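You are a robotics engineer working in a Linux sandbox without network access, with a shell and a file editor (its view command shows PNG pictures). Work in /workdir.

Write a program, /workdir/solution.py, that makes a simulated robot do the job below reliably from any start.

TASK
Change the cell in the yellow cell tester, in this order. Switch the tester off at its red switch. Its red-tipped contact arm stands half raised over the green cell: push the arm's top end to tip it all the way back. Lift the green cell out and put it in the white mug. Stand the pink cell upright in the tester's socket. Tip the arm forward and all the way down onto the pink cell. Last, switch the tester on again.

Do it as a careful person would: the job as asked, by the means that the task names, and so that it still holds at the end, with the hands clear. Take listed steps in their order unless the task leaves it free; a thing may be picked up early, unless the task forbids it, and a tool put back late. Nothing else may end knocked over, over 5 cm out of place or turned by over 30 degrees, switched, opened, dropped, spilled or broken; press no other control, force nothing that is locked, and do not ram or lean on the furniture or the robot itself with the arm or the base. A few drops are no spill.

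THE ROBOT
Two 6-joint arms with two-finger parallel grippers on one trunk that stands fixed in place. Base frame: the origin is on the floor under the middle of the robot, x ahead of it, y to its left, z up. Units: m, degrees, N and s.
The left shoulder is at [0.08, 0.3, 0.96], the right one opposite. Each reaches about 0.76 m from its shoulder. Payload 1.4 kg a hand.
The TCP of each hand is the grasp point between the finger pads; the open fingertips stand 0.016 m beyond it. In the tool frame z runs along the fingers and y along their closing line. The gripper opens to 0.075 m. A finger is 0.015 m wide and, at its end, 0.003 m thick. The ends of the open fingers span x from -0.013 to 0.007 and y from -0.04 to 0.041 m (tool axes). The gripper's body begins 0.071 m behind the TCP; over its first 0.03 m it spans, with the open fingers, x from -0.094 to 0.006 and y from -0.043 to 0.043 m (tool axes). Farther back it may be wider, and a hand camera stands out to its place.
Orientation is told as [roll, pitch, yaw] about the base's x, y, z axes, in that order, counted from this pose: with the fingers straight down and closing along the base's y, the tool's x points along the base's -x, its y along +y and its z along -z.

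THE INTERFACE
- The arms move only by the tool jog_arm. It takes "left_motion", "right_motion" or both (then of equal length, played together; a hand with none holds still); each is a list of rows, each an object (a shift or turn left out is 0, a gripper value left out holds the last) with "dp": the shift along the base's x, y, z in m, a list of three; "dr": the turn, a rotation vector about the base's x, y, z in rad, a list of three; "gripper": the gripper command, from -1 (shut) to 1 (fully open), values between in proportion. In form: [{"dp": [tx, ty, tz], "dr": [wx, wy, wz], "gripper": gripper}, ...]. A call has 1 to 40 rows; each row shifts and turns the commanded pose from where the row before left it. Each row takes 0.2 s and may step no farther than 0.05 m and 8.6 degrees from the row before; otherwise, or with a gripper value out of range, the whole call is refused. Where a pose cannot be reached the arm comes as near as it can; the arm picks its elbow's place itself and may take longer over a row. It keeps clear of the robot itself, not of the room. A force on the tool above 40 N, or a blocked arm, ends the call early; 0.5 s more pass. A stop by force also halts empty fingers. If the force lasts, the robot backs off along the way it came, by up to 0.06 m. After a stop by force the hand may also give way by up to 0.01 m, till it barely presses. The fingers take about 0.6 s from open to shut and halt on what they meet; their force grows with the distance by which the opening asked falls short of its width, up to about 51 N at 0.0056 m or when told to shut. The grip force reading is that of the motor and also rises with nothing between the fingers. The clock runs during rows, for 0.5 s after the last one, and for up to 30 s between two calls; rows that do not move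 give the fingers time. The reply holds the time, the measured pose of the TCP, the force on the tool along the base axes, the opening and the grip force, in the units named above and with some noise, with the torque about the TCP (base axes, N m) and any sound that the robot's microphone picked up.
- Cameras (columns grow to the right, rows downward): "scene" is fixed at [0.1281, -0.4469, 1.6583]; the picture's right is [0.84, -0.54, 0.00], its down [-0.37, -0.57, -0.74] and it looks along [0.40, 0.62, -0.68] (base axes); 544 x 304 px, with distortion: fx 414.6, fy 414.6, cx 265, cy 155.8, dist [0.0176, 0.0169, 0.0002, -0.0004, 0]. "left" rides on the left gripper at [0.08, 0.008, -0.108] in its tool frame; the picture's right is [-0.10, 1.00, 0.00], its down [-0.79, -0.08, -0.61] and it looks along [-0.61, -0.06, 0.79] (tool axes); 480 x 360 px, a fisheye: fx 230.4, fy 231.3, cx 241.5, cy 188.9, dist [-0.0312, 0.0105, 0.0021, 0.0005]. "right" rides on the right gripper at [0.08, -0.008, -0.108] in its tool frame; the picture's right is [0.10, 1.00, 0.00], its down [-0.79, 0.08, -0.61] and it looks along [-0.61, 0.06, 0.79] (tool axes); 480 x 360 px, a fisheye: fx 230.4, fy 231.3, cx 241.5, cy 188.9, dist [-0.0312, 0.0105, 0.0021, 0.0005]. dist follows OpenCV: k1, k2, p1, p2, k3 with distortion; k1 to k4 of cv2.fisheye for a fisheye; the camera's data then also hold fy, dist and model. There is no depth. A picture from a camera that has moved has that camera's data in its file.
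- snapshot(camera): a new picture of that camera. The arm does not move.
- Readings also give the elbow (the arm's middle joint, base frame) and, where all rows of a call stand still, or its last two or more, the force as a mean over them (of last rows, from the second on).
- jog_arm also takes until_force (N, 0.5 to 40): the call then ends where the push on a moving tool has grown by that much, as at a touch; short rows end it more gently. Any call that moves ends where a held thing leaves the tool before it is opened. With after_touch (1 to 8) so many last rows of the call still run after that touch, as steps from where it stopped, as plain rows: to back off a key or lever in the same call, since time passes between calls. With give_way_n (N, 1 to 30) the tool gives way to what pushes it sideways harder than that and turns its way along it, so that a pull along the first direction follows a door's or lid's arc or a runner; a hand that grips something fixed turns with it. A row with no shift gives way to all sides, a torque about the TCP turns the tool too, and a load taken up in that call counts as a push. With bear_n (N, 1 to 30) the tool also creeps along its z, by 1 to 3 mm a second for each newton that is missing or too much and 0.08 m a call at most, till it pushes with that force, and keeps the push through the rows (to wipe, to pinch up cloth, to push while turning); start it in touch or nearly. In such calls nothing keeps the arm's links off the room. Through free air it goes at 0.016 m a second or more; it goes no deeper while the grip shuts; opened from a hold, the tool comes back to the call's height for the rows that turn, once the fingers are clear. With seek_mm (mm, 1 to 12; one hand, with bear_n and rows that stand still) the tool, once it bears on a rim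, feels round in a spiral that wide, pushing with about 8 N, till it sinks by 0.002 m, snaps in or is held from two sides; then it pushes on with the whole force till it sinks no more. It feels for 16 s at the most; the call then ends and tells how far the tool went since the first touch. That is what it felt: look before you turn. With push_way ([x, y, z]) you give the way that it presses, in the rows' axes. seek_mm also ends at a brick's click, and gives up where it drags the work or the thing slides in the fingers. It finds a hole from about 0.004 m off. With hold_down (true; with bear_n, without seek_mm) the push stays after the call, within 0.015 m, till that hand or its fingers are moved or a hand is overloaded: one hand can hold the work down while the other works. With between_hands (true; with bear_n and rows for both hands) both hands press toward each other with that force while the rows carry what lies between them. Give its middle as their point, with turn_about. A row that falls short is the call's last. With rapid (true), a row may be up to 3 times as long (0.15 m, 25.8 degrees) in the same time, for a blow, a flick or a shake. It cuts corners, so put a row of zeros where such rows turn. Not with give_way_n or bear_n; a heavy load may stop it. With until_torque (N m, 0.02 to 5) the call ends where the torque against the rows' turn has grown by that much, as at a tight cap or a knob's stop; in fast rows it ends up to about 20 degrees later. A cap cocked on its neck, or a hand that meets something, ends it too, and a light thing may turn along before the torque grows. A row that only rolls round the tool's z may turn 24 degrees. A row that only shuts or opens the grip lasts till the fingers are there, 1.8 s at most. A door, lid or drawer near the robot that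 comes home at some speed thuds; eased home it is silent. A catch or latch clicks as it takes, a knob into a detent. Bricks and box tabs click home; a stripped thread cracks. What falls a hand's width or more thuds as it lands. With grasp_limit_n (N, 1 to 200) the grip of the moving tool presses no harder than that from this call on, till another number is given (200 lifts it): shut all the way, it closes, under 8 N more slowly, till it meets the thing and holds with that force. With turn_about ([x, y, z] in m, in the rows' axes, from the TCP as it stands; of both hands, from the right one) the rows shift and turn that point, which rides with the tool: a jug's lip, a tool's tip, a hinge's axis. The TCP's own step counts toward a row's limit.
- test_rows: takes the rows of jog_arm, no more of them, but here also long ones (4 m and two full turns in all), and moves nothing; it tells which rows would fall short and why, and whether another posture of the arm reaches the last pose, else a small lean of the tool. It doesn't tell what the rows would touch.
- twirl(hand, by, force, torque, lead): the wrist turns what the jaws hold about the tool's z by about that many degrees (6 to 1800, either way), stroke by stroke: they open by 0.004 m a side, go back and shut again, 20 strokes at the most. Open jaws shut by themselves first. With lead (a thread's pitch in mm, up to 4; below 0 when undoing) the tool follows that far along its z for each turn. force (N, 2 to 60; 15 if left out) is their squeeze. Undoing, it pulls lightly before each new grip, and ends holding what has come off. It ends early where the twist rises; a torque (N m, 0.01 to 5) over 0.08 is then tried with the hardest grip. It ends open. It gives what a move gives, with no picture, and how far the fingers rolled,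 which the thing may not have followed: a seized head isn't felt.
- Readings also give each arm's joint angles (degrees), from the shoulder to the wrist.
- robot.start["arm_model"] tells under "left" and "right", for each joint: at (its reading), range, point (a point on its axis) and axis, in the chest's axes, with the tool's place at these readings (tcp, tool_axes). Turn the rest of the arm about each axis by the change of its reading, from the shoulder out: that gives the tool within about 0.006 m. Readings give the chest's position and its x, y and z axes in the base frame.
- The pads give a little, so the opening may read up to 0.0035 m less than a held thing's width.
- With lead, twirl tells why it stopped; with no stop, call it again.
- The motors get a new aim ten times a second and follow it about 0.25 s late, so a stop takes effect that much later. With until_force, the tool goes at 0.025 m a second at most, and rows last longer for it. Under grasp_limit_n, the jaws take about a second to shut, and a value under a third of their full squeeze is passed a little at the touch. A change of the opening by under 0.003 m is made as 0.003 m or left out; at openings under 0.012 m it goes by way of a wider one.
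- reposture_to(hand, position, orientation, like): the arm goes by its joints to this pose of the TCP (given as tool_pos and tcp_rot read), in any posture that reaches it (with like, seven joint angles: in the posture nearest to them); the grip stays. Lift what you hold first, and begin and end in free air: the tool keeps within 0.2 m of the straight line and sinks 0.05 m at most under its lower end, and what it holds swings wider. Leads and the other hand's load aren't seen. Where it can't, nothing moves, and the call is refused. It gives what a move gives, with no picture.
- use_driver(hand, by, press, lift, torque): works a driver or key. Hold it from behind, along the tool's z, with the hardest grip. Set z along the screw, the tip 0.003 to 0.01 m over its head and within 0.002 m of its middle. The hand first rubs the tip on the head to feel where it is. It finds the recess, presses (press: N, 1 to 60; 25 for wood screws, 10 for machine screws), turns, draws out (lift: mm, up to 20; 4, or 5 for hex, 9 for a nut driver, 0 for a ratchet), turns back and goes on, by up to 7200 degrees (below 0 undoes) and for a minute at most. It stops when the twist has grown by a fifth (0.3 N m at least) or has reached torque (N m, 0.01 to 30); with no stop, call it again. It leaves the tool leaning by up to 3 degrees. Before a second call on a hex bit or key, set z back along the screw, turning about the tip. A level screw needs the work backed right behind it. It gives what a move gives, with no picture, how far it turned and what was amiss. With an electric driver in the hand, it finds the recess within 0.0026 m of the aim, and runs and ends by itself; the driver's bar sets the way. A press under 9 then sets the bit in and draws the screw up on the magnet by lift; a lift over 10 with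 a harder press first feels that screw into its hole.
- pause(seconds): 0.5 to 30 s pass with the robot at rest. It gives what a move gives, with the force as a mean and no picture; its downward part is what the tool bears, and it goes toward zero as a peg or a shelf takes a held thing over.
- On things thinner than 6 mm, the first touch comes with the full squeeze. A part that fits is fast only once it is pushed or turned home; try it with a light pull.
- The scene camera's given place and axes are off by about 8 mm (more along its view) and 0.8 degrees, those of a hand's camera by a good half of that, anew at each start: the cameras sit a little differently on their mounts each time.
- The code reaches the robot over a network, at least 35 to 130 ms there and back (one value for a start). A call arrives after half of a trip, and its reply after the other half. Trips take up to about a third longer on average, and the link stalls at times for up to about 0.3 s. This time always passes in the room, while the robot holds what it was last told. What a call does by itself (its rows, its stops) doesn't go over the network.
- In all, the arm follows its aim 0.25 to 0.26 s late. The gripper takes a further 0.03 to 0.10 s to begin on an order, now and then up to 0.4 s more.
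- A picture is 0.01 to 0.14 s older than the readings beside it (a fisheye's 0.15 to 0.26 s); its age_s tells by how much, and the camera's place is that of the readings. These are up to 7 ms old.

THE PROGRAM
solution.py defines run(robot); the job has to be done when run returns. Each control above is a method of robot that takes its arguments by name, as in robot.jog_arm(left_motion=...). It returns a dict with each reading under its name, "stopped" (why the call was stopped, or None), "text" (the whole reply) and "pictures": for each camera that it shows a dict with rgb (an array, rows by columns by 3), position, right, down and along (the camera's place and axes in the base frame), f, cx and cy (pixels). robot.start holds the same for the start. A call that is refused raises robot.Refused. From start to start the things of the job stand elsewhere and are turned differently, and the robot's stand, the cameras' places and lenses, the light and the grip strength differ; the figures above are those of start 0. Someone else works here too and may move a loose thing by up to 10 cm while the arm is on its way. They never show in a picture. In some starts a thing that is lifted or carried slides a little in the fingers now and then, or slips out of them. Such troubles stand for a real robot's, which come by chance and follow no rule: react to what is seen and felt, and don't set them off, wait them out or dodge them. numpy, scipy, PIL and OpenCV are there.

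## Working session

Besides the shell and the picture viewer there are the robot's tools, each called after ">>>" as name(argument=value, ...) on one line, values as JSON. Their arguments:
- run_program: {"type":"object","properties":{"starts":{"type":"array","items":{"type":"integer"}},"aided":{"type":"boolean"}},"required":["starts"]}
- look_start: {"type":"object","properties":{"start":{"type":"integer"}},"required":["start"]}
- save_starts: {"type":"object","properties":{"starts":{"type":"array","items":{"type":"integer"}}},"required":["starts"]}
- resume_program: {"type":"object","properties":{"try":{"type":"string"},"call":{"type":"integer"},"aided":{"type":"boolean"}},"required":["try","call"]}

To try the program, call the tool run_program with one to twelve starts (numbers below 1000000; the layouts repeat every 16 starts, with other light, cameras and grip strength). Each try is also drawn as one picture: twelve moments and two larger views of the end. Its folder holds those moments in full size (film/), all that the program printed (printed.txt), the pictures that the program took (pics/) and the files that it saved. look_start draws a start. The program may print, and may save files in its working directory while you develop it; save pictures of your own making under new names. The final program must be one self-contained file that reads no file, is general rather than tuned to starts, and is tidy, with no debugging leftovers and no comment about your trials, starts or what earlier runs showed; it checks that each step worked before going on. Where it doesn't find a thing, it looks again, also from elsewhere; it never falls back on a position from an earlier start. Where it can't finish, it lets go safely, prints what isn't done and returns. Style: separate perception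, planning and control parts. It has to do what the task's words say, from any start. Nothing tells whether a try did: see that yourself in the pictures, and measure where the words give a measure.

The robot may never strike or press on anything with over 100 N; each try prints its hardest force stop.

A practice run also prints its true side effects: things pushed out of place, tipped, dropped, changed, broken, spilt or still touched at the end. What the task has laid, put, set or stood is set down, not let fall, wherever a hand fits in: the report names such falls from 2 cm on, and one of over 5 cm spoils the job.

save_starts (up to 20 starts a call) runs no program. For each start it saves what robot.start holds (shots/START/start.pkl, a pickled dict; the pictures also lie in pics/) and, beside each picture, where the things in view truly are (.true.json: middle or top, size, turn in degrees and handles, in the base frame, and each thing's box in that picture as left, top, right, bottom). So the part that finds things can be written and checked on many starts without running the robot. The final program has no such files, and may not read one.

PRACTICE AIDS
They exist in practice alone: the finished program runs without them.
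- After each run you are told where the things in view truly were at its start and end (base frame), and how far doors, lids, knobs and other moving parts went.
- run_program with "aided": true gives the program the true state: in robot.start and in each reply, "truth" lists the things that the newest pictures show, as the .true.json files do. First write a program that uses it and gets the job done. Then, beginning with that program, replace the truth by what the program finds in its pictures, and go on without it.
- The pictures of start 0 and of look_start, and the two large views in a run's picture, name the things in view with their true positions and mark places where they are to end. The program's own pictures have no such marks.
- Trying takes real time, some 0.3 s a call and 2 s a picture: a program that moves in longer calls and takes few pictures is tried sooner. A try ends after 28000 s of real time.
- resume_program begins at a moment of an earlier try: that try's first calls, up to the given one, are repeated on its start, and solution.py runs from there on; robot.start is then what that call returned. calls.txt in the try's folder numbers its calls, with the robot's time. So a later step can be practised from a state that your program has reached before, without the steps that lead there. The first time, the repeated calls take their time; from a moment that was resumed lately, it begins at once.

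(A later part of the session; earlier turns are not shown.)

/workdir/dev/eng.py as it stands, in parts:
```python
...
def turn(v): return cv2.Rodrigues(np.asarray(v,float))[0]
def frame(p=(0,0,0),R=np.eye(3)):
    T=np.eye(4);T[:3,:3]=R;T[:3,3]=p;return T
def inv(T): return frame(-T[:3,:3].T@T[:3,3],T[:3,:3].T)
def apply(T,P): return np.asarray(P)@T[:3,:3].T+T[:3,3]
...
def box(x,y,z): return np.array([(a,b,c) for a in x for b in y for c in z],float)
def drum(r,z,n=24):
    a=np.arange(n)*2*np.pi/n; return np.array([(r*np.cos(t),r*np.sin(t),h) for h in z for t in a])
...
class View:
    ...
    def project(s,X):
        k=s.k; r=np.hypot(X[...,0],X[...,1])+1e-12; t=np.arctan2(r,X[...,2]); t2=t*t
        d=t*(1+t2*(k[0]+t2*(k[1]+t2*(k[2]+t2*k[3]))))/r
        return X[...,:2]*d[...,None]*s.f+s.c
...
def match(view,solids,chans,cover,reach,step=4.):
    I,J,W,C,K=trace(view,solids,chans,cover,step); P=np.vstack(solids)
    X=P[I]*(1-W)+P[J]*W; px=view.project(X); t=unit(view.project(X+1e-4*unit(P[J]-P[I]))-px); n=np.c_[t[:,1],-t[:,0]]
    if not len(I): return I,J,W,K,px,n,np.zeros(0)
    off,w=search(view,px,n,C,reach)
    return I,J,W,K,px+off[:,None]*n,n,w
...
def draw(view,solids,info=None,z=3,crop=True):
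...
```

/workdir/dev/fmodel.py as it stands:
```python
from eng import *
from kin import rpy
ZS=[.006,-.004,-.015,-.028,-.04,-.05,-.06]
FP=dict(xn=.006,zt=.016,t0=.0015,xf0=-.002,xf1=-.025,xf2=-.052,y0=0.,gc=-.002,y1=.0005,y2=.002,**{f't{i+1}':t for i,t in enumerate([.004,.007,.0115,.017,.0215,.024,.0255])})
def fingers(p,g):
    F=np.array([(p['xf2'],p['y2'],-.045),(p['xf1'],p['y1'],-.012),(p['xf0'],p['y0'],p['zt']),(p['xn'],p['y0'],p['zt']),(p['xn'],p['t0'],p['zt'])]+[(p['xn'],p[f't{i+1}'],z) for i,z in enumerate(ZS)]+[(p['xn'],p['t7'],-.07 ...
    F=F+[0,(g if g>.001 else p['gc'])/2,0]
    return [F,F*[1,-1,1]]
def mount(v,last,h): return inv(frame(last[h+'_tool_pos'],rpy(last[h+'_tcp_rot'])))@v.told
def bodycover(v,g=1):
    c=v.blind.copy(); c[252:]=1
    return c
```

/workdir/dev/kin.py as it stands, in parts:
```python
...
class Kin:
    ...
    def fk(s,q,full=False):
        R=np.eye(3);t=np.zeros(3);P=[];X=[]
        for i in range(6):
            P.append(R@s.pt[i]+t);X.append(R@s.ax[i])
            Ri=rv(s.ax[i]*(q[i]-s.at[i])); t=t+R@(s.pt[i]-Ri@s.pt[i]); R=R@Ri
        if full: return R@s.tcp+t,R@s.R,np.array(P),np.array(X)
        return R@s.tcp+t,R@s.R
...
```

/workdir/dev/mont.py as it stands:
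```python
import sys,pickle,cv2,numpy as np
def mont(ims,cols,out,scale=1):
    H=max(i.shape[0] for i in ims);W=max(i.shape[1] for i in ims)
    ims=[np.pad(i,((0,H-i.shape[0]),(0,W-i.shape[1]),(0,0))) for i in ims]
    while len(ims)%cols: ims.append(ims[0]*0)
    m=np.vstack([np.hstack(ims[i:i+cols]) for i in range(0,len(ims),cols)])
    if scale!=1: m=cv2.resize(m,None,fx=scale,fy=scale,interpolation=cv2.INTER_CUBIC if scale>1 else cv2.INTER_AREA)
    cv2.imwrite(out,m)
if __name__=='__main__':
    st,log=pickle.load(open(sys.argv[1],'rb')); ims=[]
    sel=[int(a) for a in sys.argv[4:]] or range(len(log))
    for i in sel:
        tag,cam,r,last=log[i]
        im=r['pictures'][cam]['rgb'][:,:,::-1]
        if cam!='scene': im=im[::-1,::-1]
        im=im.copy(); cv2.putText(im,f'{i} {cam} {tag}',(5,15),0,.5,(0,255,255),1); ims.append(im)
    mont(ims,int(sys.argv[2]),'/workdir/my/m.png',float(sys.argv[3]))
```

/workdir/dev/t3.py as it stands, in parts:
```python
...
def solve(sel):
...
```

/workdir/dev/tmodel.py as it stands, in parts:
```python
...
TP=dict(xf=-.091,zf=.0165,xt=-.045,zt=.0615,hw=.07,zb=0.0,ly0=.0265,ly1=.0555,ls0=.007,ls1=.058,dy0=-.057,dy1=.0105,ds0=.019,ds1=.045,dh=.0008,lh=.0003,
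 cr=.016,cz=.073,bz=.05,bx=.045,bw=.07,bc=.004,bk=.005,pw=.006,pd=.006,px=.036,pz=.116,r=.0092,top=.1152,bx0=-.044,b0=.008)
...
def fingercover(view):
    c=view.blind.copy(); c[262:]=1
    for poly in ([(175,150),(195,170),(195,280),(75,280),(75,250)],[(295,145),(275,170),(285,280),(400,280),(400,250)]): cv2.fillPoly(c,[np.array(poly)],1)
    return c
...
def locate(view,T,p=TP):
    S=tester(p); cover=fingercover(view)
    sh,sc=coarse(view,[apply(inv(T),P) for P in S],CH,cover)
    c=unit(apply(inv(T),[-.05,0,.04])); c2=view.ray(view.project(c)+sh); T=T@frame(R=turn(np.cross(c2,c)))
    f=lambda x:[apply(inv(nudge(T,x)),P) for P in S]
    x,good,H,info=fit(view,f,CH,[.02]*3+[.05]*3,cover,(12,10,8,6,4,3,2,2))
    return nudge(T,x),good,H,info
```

>>> run_program(starts=[2,3])

```text
start 2: the program ran to its end; ended at 155 s after 132 calls; force stops 0; side effects: none; picture: runs/005_start2/film.png
truly, at the start (base frame, m): cell tester power switch middle [0.556, 0.011, 0.914], turned to 44.0 degrees (shut 0.0, open 44.0); cell tester contact arm middle [0.644, -0.03, 1.004], turned to 44.9 degrees (shut 0.0, open 100.0); lithium cell middle [0.63, -0.03, 0.943], turned 0.0 degrees; blank mug middle [0.615, -0.178, 0.907], turned 0.0 degrees; lithium cell middle [0.507, 0.056, 0.893], turned -45.0 degrees; cell tester socket top [0.63, -0.03, 0.91], turned -90.0 degrees; memory stick middle [0.556, -0.249, 0.864], turned -80.0 degrees; memory stick middle [0.537, -0.185, 0.864], turned -74.0 degrees; lithium cell middle [0.55, 0.16, 0.893], turned 0.0 degrees; unprogrammed circuit board middle [0.56, 0.48, 0.866], turned -83.0 degrees; brass nozzle middle [0.54, -0.5, 0.869], turned 0.0 degrees; cell charger power switch middle [0.687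, 0.244, 0.905], turned to -0.0 degrees (shut 0.0, open 44.0); programming jig start button middle [0.679, 0.41, 0.9], slid to -0.0 (shut 0.0, open 0.004); pasted circuit board middle [0.56, 0.58, 0.866], turned -90.0 degrees; ball bearing middle [0.54, -0.6, 0.865], turned 0.0 degrees; cell tester middle [0.607, -0.03, 0.918], turned -90.0 degrees
truly, at the end (base frame, m): cell tester power switch middle [0.556, 0.011, 0.914], turned to 44.0 degrees (shut 0.0, open 44.0); cell tester contact arm middle [0.644, -0.03, 1.004], turned to 44.9 degrees (shut 0.0, open 100.0); lithium cell middle [0.63, -0.03, 0.943], turned 0.0 degrees; blank mug middle [0.615, -0.178, 0.907], turned 0.0 degrees; lithium cell middle [0.507, 0.056, 0.893], turned -45.0 degrees; cell tester socket top [0.63, -0.03, 0.91], turned -90.0 degrees; cell charger left contact arm middle [0.828, 0.245, 1.014], turned to 100.0 degrees (shut 0.0, open 100.0); cell charger power switch middle [0.687, 0.244, 0.905], turned to -0.0 degrees (shut 0.0, open 44.0); cell charger right contact arm middle [0.828, 0.155, 1.014], turned to 100.0 degrees (shut 0.0, open 100.0); cell charger middle [0.757, 0.2, 0.918], turned -90.0 degrees; lithium cell middle [0.55, 0.16, 0.893], turned 0.0 degrees; memory stick middle [0.556, -0.249, 0.864], turned -80.0 degrees; programming jig start button middle [0.679, 0.41, 0.9], slid to -0.0 (shut 0.0, open 0.004); memory stick middle [0.537, -0.185, 0.864], turned -74.0 degrees; coil winder bobbin middle [0.78, -0.456, 0.97], turned to -0.0 degrees (shut 0.0, open 360.0); cell tester middle [0.607, -0.03, 0.918], turned -90.0 degrees
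truly, parts that move: cell tester power switch turns from 0 (shut) to 44 (open) degrees: 44 at the start, 44 to 44 on the way, 44 at the end; cell tester contact arm turns from 0 (shut) to 100 (open) degrees: 44.9 at the start, 44.9 to 44.9 on the way, 44.9 at the end; cell charger power switch turns from 0 (shut) to 44 (open) degrees: -0 at the start, -0 to -0 on the way, -0 at the end; programming jig start button slides from 0 (shut) to 4 (open) mm: -0 at the start, -0 to -0 on the way, -0 at the end; cell charger left contact arm turns from 0 (shut) to 100 (open) degrees: 100 at the start, 100 to 100 on the way, 100 at the end; cell charger right contact arm turns from 0 (shut) to 100 (open) degrees: 100 at the start, 100 to 100 on the way, 100 at the end; programming jig clamp turns from 0 (shut) to 100 (open) degrees: 100 at the start, 100 to 100 on the way, 100 at the end; coil winder bobbin turns from 0 (shut) to 360 (open) degrees: -0 at the start, -0 to -0 on the way, -0 at the end

start 3: the program ran to its end; ended at 161 s after 132 calls; force stops 0; side effects: none; picture: runs/005_start3/film.png
truly, at the start (base frame, m): cell tester power switch middle [0.556, 0.011, 0.914], turned to 44.0 degrees (shut 0.0, open 44.0); cell tester contact arm middle [0.644, -0.03, 1.004], turned to 44.9 degrees (shut 0.0, open 100.0); lithium cell middle [0.63, -0.03, 0.943], turned 0.0 degrees; blank mug middle [0.615, -0.178, 0.907], turned 0.0 degrees; lithium cell middle [0.607, 0.082, 0.893], turned 119.0 degrees; cell tester socket top [0.63, -0.03, 0.91], turned -90.0 degrees; memory stick middle [0.556, -0.249, 0.864], turned -80.0 degrees; memory stick middle [0.537, -0.185, 0.864], turned -74.0 degrees; lithium cell middle [0.55, 0.16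, 0.893], turned 0.0 degrees; brass nozzle middle [0.54, -0.5, 0.869], turned 0.0 degrees; unprogrammed circuit board middle [0.56, 0.48, 0.866], turned -83.0 degrees; file dock start button middle [0.674, -0.284, 0.9], slid to -0.0 (shut 0.0, open 0.004); cell charger power switch middle [0.687, 0.244, 0.905], turned to -0.0 degrees (shut 0.0, open 44.0); pasted circuit board middle [0.56, 0.58, 0.866], turned -90.0 degrees; ball bearing middle [0.54, -0.6, 0.865], turned 0.0 degrees; cell tester middle [0.607, -0.03, 0.918], turned -90.0 degrees
truly, at the end (base frame, m): cell tester power switch middle [0.556, 0.011, 0.914], turned to 44.0 degrees (shut 0.0, open 44.0); cell tester contact arm middle [0.644, -0.03, 1.004], turned to 44.9 degrees (shut 0.0, open 100.0); lithium cell middle [0.63, -0.03, 0.943], turned 0.0 degrees; blank mug middle [0.615, -0.178, 0.907], turned 0.0 degrees; lithium cell middle [0.607, 0.082, 0.893], turned 119.0 degrees; cell tester socket top [0.63, -0.03, 0.91], turned -90.0 degrees; file dock start button middle [0.674, -0.284, 0.9], slid to -0.0 (shut 0.0, open 0.004); cell charger left contact arm middle [0.828, 0.245, 1.014], turned to 100.0 degrees (shut 0.0, open 100.0); cell charger right contact arm middle [0.828, 0.155, 1.014], turned to 100.0 degrees (shut 0.0, open 100.0); cell charger middle [0.757, 0.2, 0.918], turned -90.0 degrees; memory stick middle [0.556, -0.249, 0.864], turned -80.0 degrees; lithium cell middle [0.55, 0.16, 0.893], turned 0.0 degrees; memory stick middle [0.537, -0.185, 0.864], turned -74.0 degrees; coil winder bobbin middle [0.78, -0.456, 0.97], turned to -0.0 degrees (shut 0.0, open 360.0); cell tester middle [0.607, -0.03, 0.918], turned -90.0 degrees; coil winder wire reel middle [0.82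, -0.458, 0.898], turned to -0.0 degrees (shut 0.0, open 360.0)
truly, parts that move: cell tester power switch turns from 0 (shut) to 44 (open) degrees: 44 at the start, 44 to 44 on the way, 44 at the end; cell tester contact arm turns from 0 (shut) to 100 (open) degrees: 44.9 at the start, 44.9 to 44.9 on the way, 44.9 at the end; file dock start button slides from 0 (shut) to 4 (open) mm: -0 at the start, -0 to -0 on the way, -0 at the end; cell charger power switch turns from 0 (shut) to 44 (open) degrees: -0 at the start, -0 to -0 on the way, -0 at the end; cell charger left contact arm turns from 0 (shut) to 100 (open) degrees: 100 at the start, 100 to 100 on the way, 100 at the end; cell charger right contact arm turns from 0 (shut) to 100 (open) degrees: 100 at the start, 100 to 100 on the way, 100 at the end; programming jig clamp turns from 0 (shut) to 100 (open) degrees: 100 at the start, 100 to 100 on the way, 100 at the end; coil winder bobbin turns from 0 (shut) to 360 (open) degrees: -0 at the start, -0 to -0 on the way, -0 at the end
```

```bash
cd /workdir; cat > dev/t6.py <<'EOF'
import pickle,numpy as np,cv2
np.set_printoptions(precision=2,suppress=True,linewidth=170)
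im=np.full((4*230,6*270,3),255,np.uint8); row=0
for run in ['005_start2','005_start3']:
    st,L=pickle.load(open(f'runs/{run}/log.pkl','rb'))
    for h in('left','right'):
        C=np.degrees([l[1] for l in L if l[0]==h]); Q=np.degrees([l[2] for l in L if l[0]==h])
        for j in range(6):
            m=C[:,j].mean(); X=np.arange(len(C))*4.2+j*270+3; f=lambda v:row*230+115-(v-m)*38
            cv2.polylines(im,[np.c_[X,f(C[:,j])].astype(np.int32)],False,(255,0,0),1); cv2.polylines(im,[np.c_[X,f(Q[:,j])].astype(np.int32)],False,(0,0,255),1)
        row+=1
        E=Q-C; print(run,h,'lo',np.percentile(E,10,axis=0),'hi',np.percentile(E,90,axis=0),'creep',Q[37]-Q[31])
cv2.imwrite('my/m.png',im)
EOF
python3 dev/t6.py
```

```text
005_start2 left lo [-0.19 -0.58 -0.62 -0.29 -0.32 -0.53] hi [0.24 0.75 0.46 0.7  0.36 0.33] creep [ 0.03  0.03  0.05  0.02 -0.08  0.01]
005_start2 right lo [-0.17 -0.65 -0.51 -0.16 -0.42 -0.49] hi [0.29 0.93 0.27 0.78 0.37 0.3 ] creep [-0.    0.08  0.01  0.01 -0.1   0.  ]
005_start3 left lo [-0.26 -0.6  -0.56 -0.49 -0.49 -0.41] hi [0.31 0.87 0.53 0.56 0.31 0.44] creep [0.02 0.05 0.04 0.   0.02 0.01]
005_start3 right lo [-0.3  -0.73 -0.39 -0.36 -0.62 -0.45] hi [0.29 0.97 0.61 0.64 0.45 0.4 ] creep [ 0.1   0.09 -0.05  0.06  0.09  0.03]
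```

View /workdir/my/m.png

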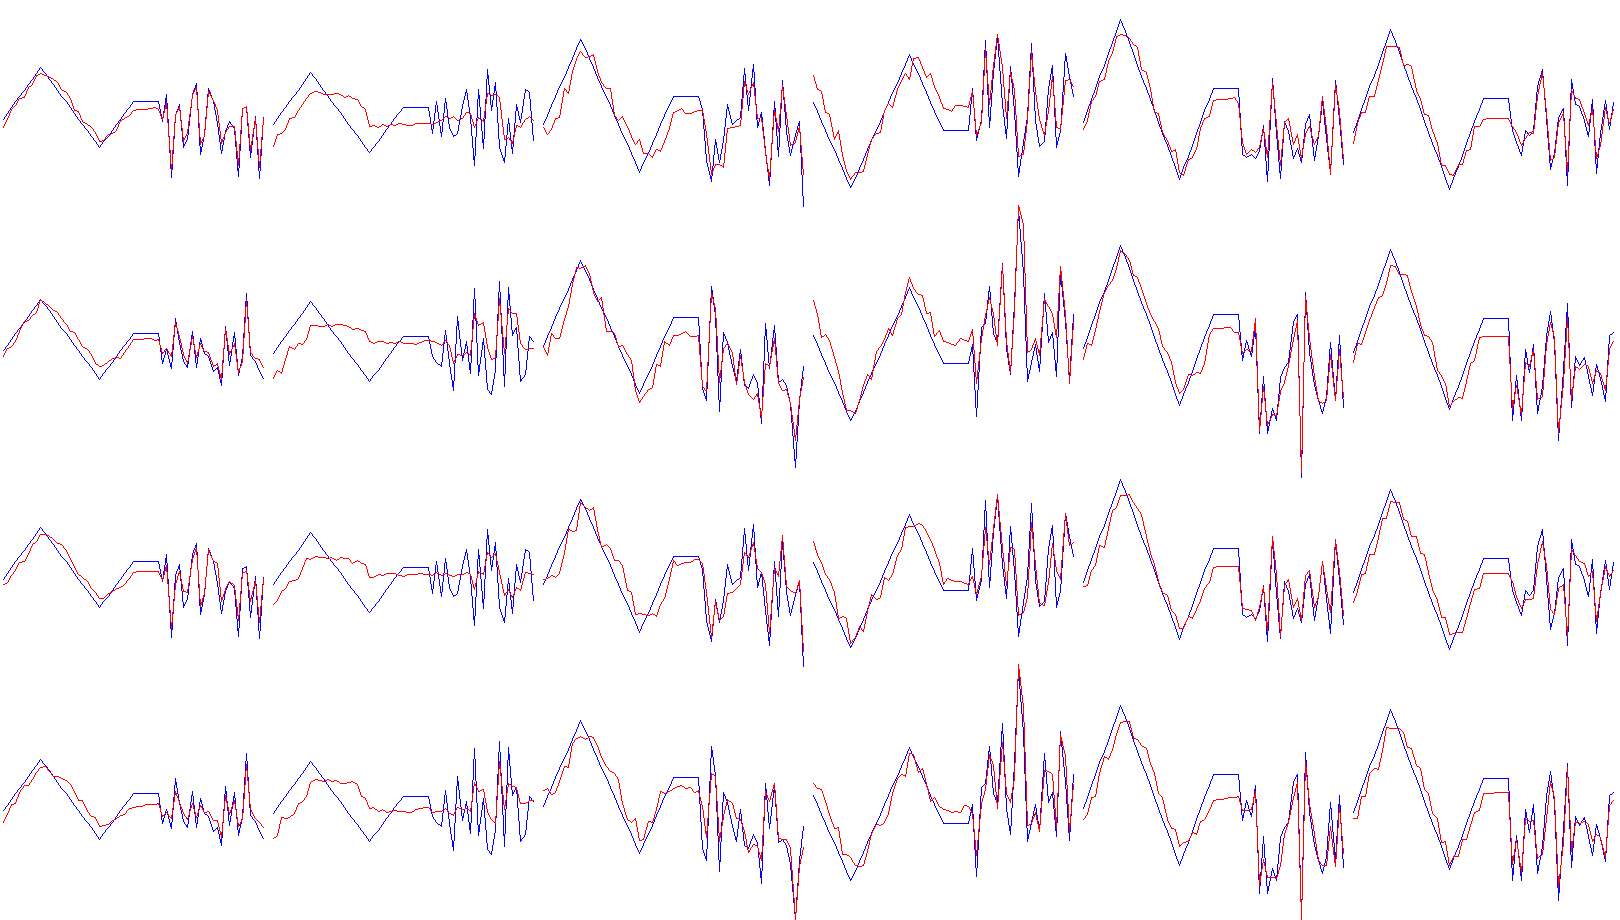

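```bash
cd /workdir
cat > dev/t7.py <<'EOF'
import sys; sys.path.insert(0,'/workdir/dev')
import eng; eng.GAMMA=1.8
from tmodel import *
from mont import mont
import pickle
np.set_printoptions(precision=2,suppress=True,linewidth=170)
s="xf=-91.25 zf=16.7 xt=-45.05 zt=62.9 hw=69.85 zb=3.5 ly0=27.1 ly1=54.8 ls0=7.9 ls1=57.6 dy0=-56.95 dy1=11.05 ds0=19.8 ds1=45.85 dh=0.65 lh=0.4 cr=16.85 cz=74.15 bz=51.1 bx=44.3 bw=69.4 bc=4.0 bk=5.65 pw=7.6 pd=4.25 r=9.3 top=115.0 b0=11.9"
TP.update({k:float(v)/1e3 for k,v in (a.split('=') for a in s.split())})
O=frame([.63,-.03,.86]); V=[]
for run in ['003_start1','003_start0']:
    st,L=pickle.load(open(f'runs/{run}/log.pkl','rb'))
    for i,l in enumerate(L[:15]):
        v=View(l[2]['pictures'][l[1]]); v.T=locate(v,inv(O)@v.told)[0]; v.run=run; v.i=i; V.append(v)
def multi(V,shape,ch,p0,sig,its=8,cov=fingercover):
    p=np.array(p0,float); sig=np.array(sig)
    for it in range(its):
        A=np.diag(sig**-2.); b=(p-p0)/sig**2; rs=[]
        for v in V:
            I,J,W,K,e,n,w=match(v,[apply(inv(v.T),P) for P in shape(p)],ch,cov(v),4 if it<4 else 2,2.)
            if not len(I): continue
            def f(p):
                P=apply(inv(v.T),np.vstack(shape(p))); return ((v.project(P[I]*(1-W)+P[J]*W)-e)*n).sum(1)
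            r=f(p); Jm=np.array([(f(p+d*1e-5)-r)/1e-5 for d in np.eye(len(p))]).T; ww=w/(1+(r/(1.5 if it<4 else .7))**2)**2
            A+=Jm.T@(Jm*ww[:,None]); b+=Jm.T@(ww*r); rs.append(r[w>0])
        p=p-np.linalg.solve(A,b)
    rs=np.concatenate(rs); print(len(rs),'med',np.median(abs(rs)).round(2),'in',(abs(rs)<1).mean().round(2),p*1e3); return p
def hinged(P,piv,a): return P@turn([0,np.radians(a),0]).T+piv
arm=lambda p:[hinged(box(p[:2],[-p[2],p[2]],p[3:5]),[.036,0,.122],44.9)]
lev=lambda p:[hinged(box([-p[0],p[0]],[p[5]-p[1],p[5]+p[1]],p[2:4]),[-.068,.041,.039],-23+p[4]*1000)]
mug=lambda p:[drum(p[2],[p[3],p[4]],36)+[p[0],p[1],0]]
if __name__=='__main__':
    pa=multi(V,arm,[RED],[-.066,.003,.007,-.003,.003],[.003]*5)
    pl=multi(V,lev,[np.array([.5,-1,0])],[.003,.004,.005,.028,0,0],[.003]*6)
    pm=multi(V,mug,[np.array([1,0,0.])],[-.015,-.129,.04,0,.095],[.003]*5)
    for run,c in(('003_start1',(-.032,.132)),('003_start0',(-.126,.232))):
        U=[v for v in V if v.run==run]
        multi(U,lambda p:[drum(p[2],[p[3],p[4]])+[p[0],p[1],0]],[RED],[*c,.0092,0,.065],[.003]*5)
        for h in (0,10):
            for name,pt in[('pink',(*c,.035)),('blue',(-.08,.19,.035)),('green',(0,0,.095)),('red',(.005,0,.153)),('mug',(-.015,-.129,.05)),('table',(-.1,.1,0)),('yel',(-.056,.018,.052))]:
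                cs=[]
                for v in U[h:h+(10 if h==0 else 5)]:
                    u=v.project(apply(inv(v.T),np.array(pt))).round().astype(int)
                    if 0<=u[0]<480 and 0<=u[1]<360 and not fingercover(v)[u[1],u[0]]: cs.append(v.pic['rgb'][u[1],u[0]])
                if cs: print(name,np.median(cs,0).astype(int),end=' ')
            print('grey',np.mean([v.pic['rgb'][310:350,190:290].reshape(-1,3).mean(0) for v in U[h:h+5]],0).round(1))
    ims=[draw(v,[apply(inv(v.T),P) for P in arm(pa)+lev(pl)+mug(pm)],None,2)[100:600,140:900] for v in (V[1],V[4],V[8],V[26])]
    mont(ims,2,'my/m.png')
EOF
python3 dev/t7.py
```

```text
1237 med 0.26 in 0.95 [-66.22   3.38   8.34  -1.18   2.72]
615 med 0.25 in 0.96 [ 3.03  5.64  8.28 27.43  0.89 -0.07]
3019 med 0.29 in 0.92 [ -15.68 -128.98   39.92    5.18   96.78]
735 med 0.18 in 0.93 [-31.73 132.13   9.13   1.71  64.44]
pink [133  59  82] blue [ 18  41 130] green [ 18 105  65] red [84 21 10] mug [164 154 146] table [ 66  93 117] yel [176 133  35] grey [37.7 35.2 34.9]
pink [135  59  85] blue [ 13  43 131] green [19 79 47] red [111  32  17] mug [129 113  98] table [ 77 103 128] yel [233 171  49] grey [39.7 36.1 35.1]
369 med 0.14 in 0.96 [-126.63  231.99    9.21    1.89   64.35]
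pink [148  70 105] blue [ 15  44 143] green [ 21 123  74] red [96 24 16] mug [176 169 162] table [ 82 116 145] yel [210 160  40] grey [55.6 53.9 54.5]
pink [116  61  95] blue [  5  35 128] green [15 79 52] red [79 31 22] mug [104 108 101] table [ 65 108 151] yel [174 156  57] grey [26.8 31.7 36.3]
```

View /workdir/my/m.png

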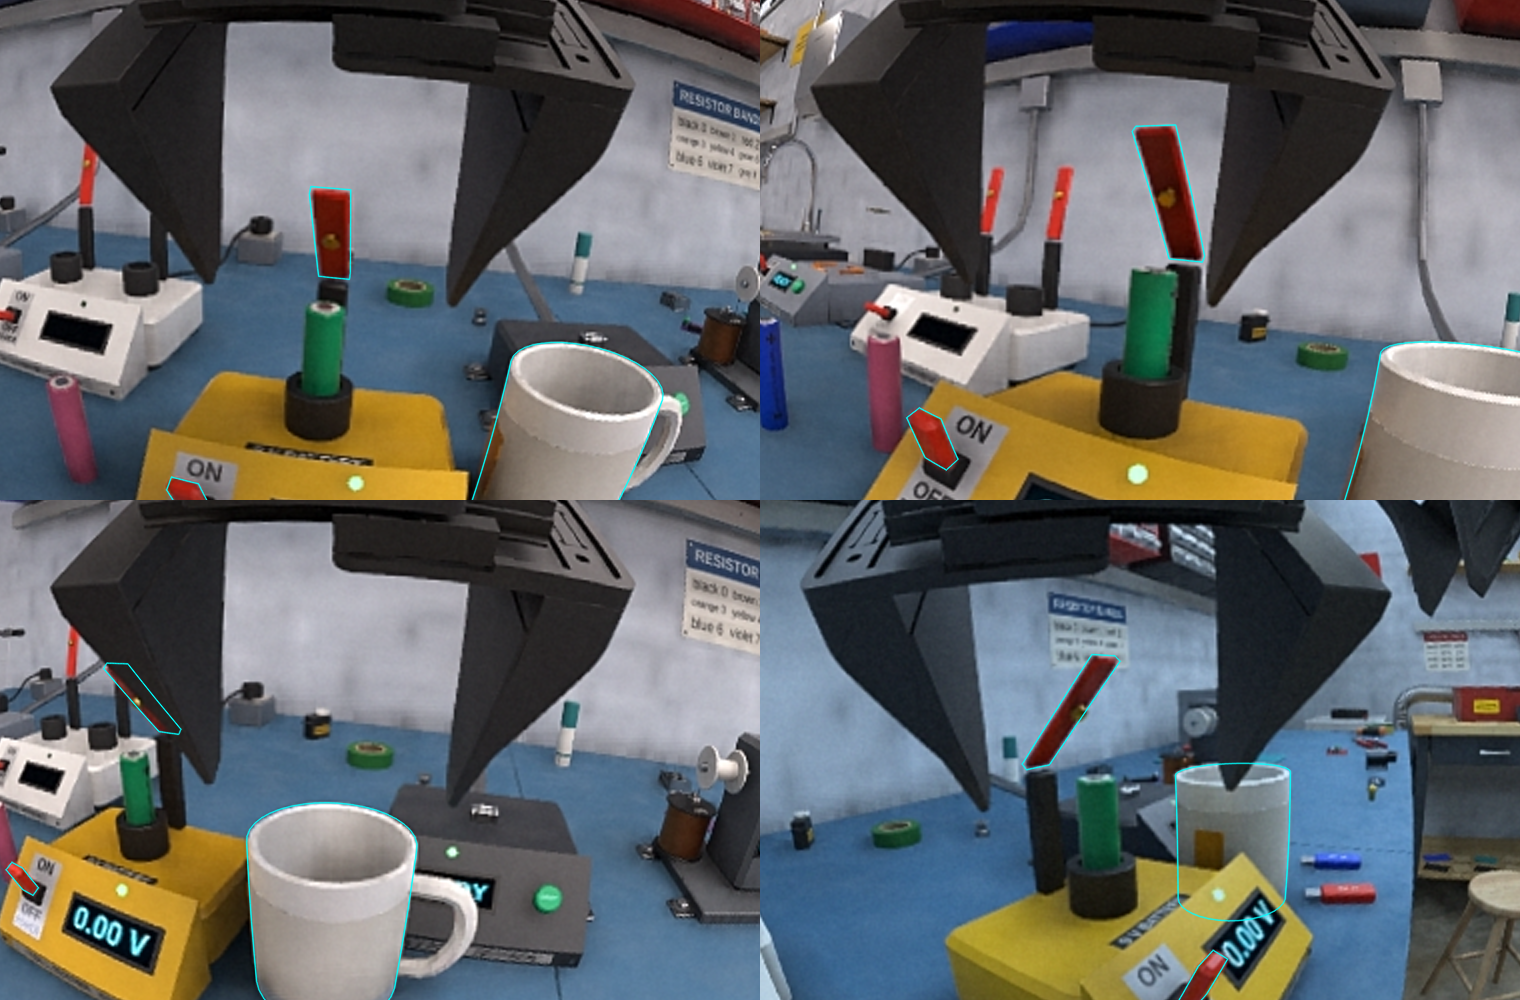

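```bash
cd /workdir; cat > dev/t8.py <<'EOF'
import sys; sys.path.insert(0,'/workdir/dev')
from kin import *
import pickle
np.set_printoptions(precision=2,suppress=True,linewidth=170)
for run in ['005_start2','005_start3']:
    st,L=pickle.load(open(f'runs/{run}/log.pkl','rb'))
    for h in('left','right'):
        K=Kin(st,h); E=[];Tq=[]
        for l in L:
            if l[0]!=h: continue
            p,R,P,X=K.fk(l[2],True); J=np.vstack([np.cross(X,p-P).T,X.T]); Tq.append(J.T@np.r_[l[3][h+'_wrist_force'],l[3][h+'_wrist_torque']]); E.append(l[2]-l[1])
        E=np.array(E);Tq=np.array(Tq)
        fits=[np.polyfit(E[:,j],Tq[:,j],1) for j in range(6)]
        print(h,st[h+'_tool_pos'],st[h+'_tcp_rot'],'kp',np.array(fits)[:,0],'zero deg',np.degrees([-f[1]/f[0] for f in fits]),'corr',np.array([np.corrcoef(E[:,j],Tq[:,j])[0,1] for j in range(6)]))
print(np.linalg.inv(J[:3]@np.diag(1/np.array(fits)[:,0])@J[:3].T))
A=np.array([[pickle.load(open(f'shots/{i}/start.pkl','rb'))[h+k] for h in('left','right') for k in('_tool_pos','_tcp_rot')] for i in range(32)]); print((np.median(A,0)*[[1e3],[1],[1e3],[1]]).ravel(), (A.std(0)*[[1e3],[1],[1e3],[1]]).ravel())
EOF
python3 dev/t8.py
```

```text
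left [0.397, 0.3007, 0.8861] [-0.3, 0.0, 0.0] kp [44.4  50.97 97.96 -7.53 -1.22  6.88] zero deg [ 0.11 -0.04 -0.16  0.82  1.1   0.04] corr [ 0.42  0.57  0.63 -0.08 -0.08  0.72]
right [0.3958, -0.3005, 0.8852] [-0.4, 0.2, 0.3] kp [ 58.69  59.09 111.37 -15.98  -4.17   7.53] zero deg [ 0.11  0.03 -0.19  0.41  0.14 -0.02] corr [ 0.55  0.71  0.56 -0.14 -0.26  0.83]
left [0.3975, 0.3012, 0.885] [-0.3, -0.1, 0.0] kp [ 55.27  53.15  97.74 -11.07  -4.07   7.49] zero deg [ 0.09 -0.09 -0.07  0.5   0.26  0.09] corr [ 0.54  0.61  0.61 -0.11 -0.22  0.75]
right [0.3985, -0.3001, 0.8845] [0.3, -0.3, 0.1] kp [54.85 48.79 68.9  -8.84 -2.68  7.12] zero deg [-0.   -0.11 -0.    0.39 -0.22 -0.06] corr [ 0.58  0.69  0.53 -0.11 -0.18  0.7 ]
[[-268.15   -8.33 -199.53]
 [  -8.33 -296.91  -27.29]
 [-199.53  -27.29   53.35]]
[ 397.45  299.9   885.75    0.05   -0.2    -0.45  397.5  -300.1   884.75    0.3    -0.2     0.2 ] [0.74 1.31 1.98 0.37 0.18 0.24 1.63 0.99 1.06 0.33 0.35 0.2 ]
```

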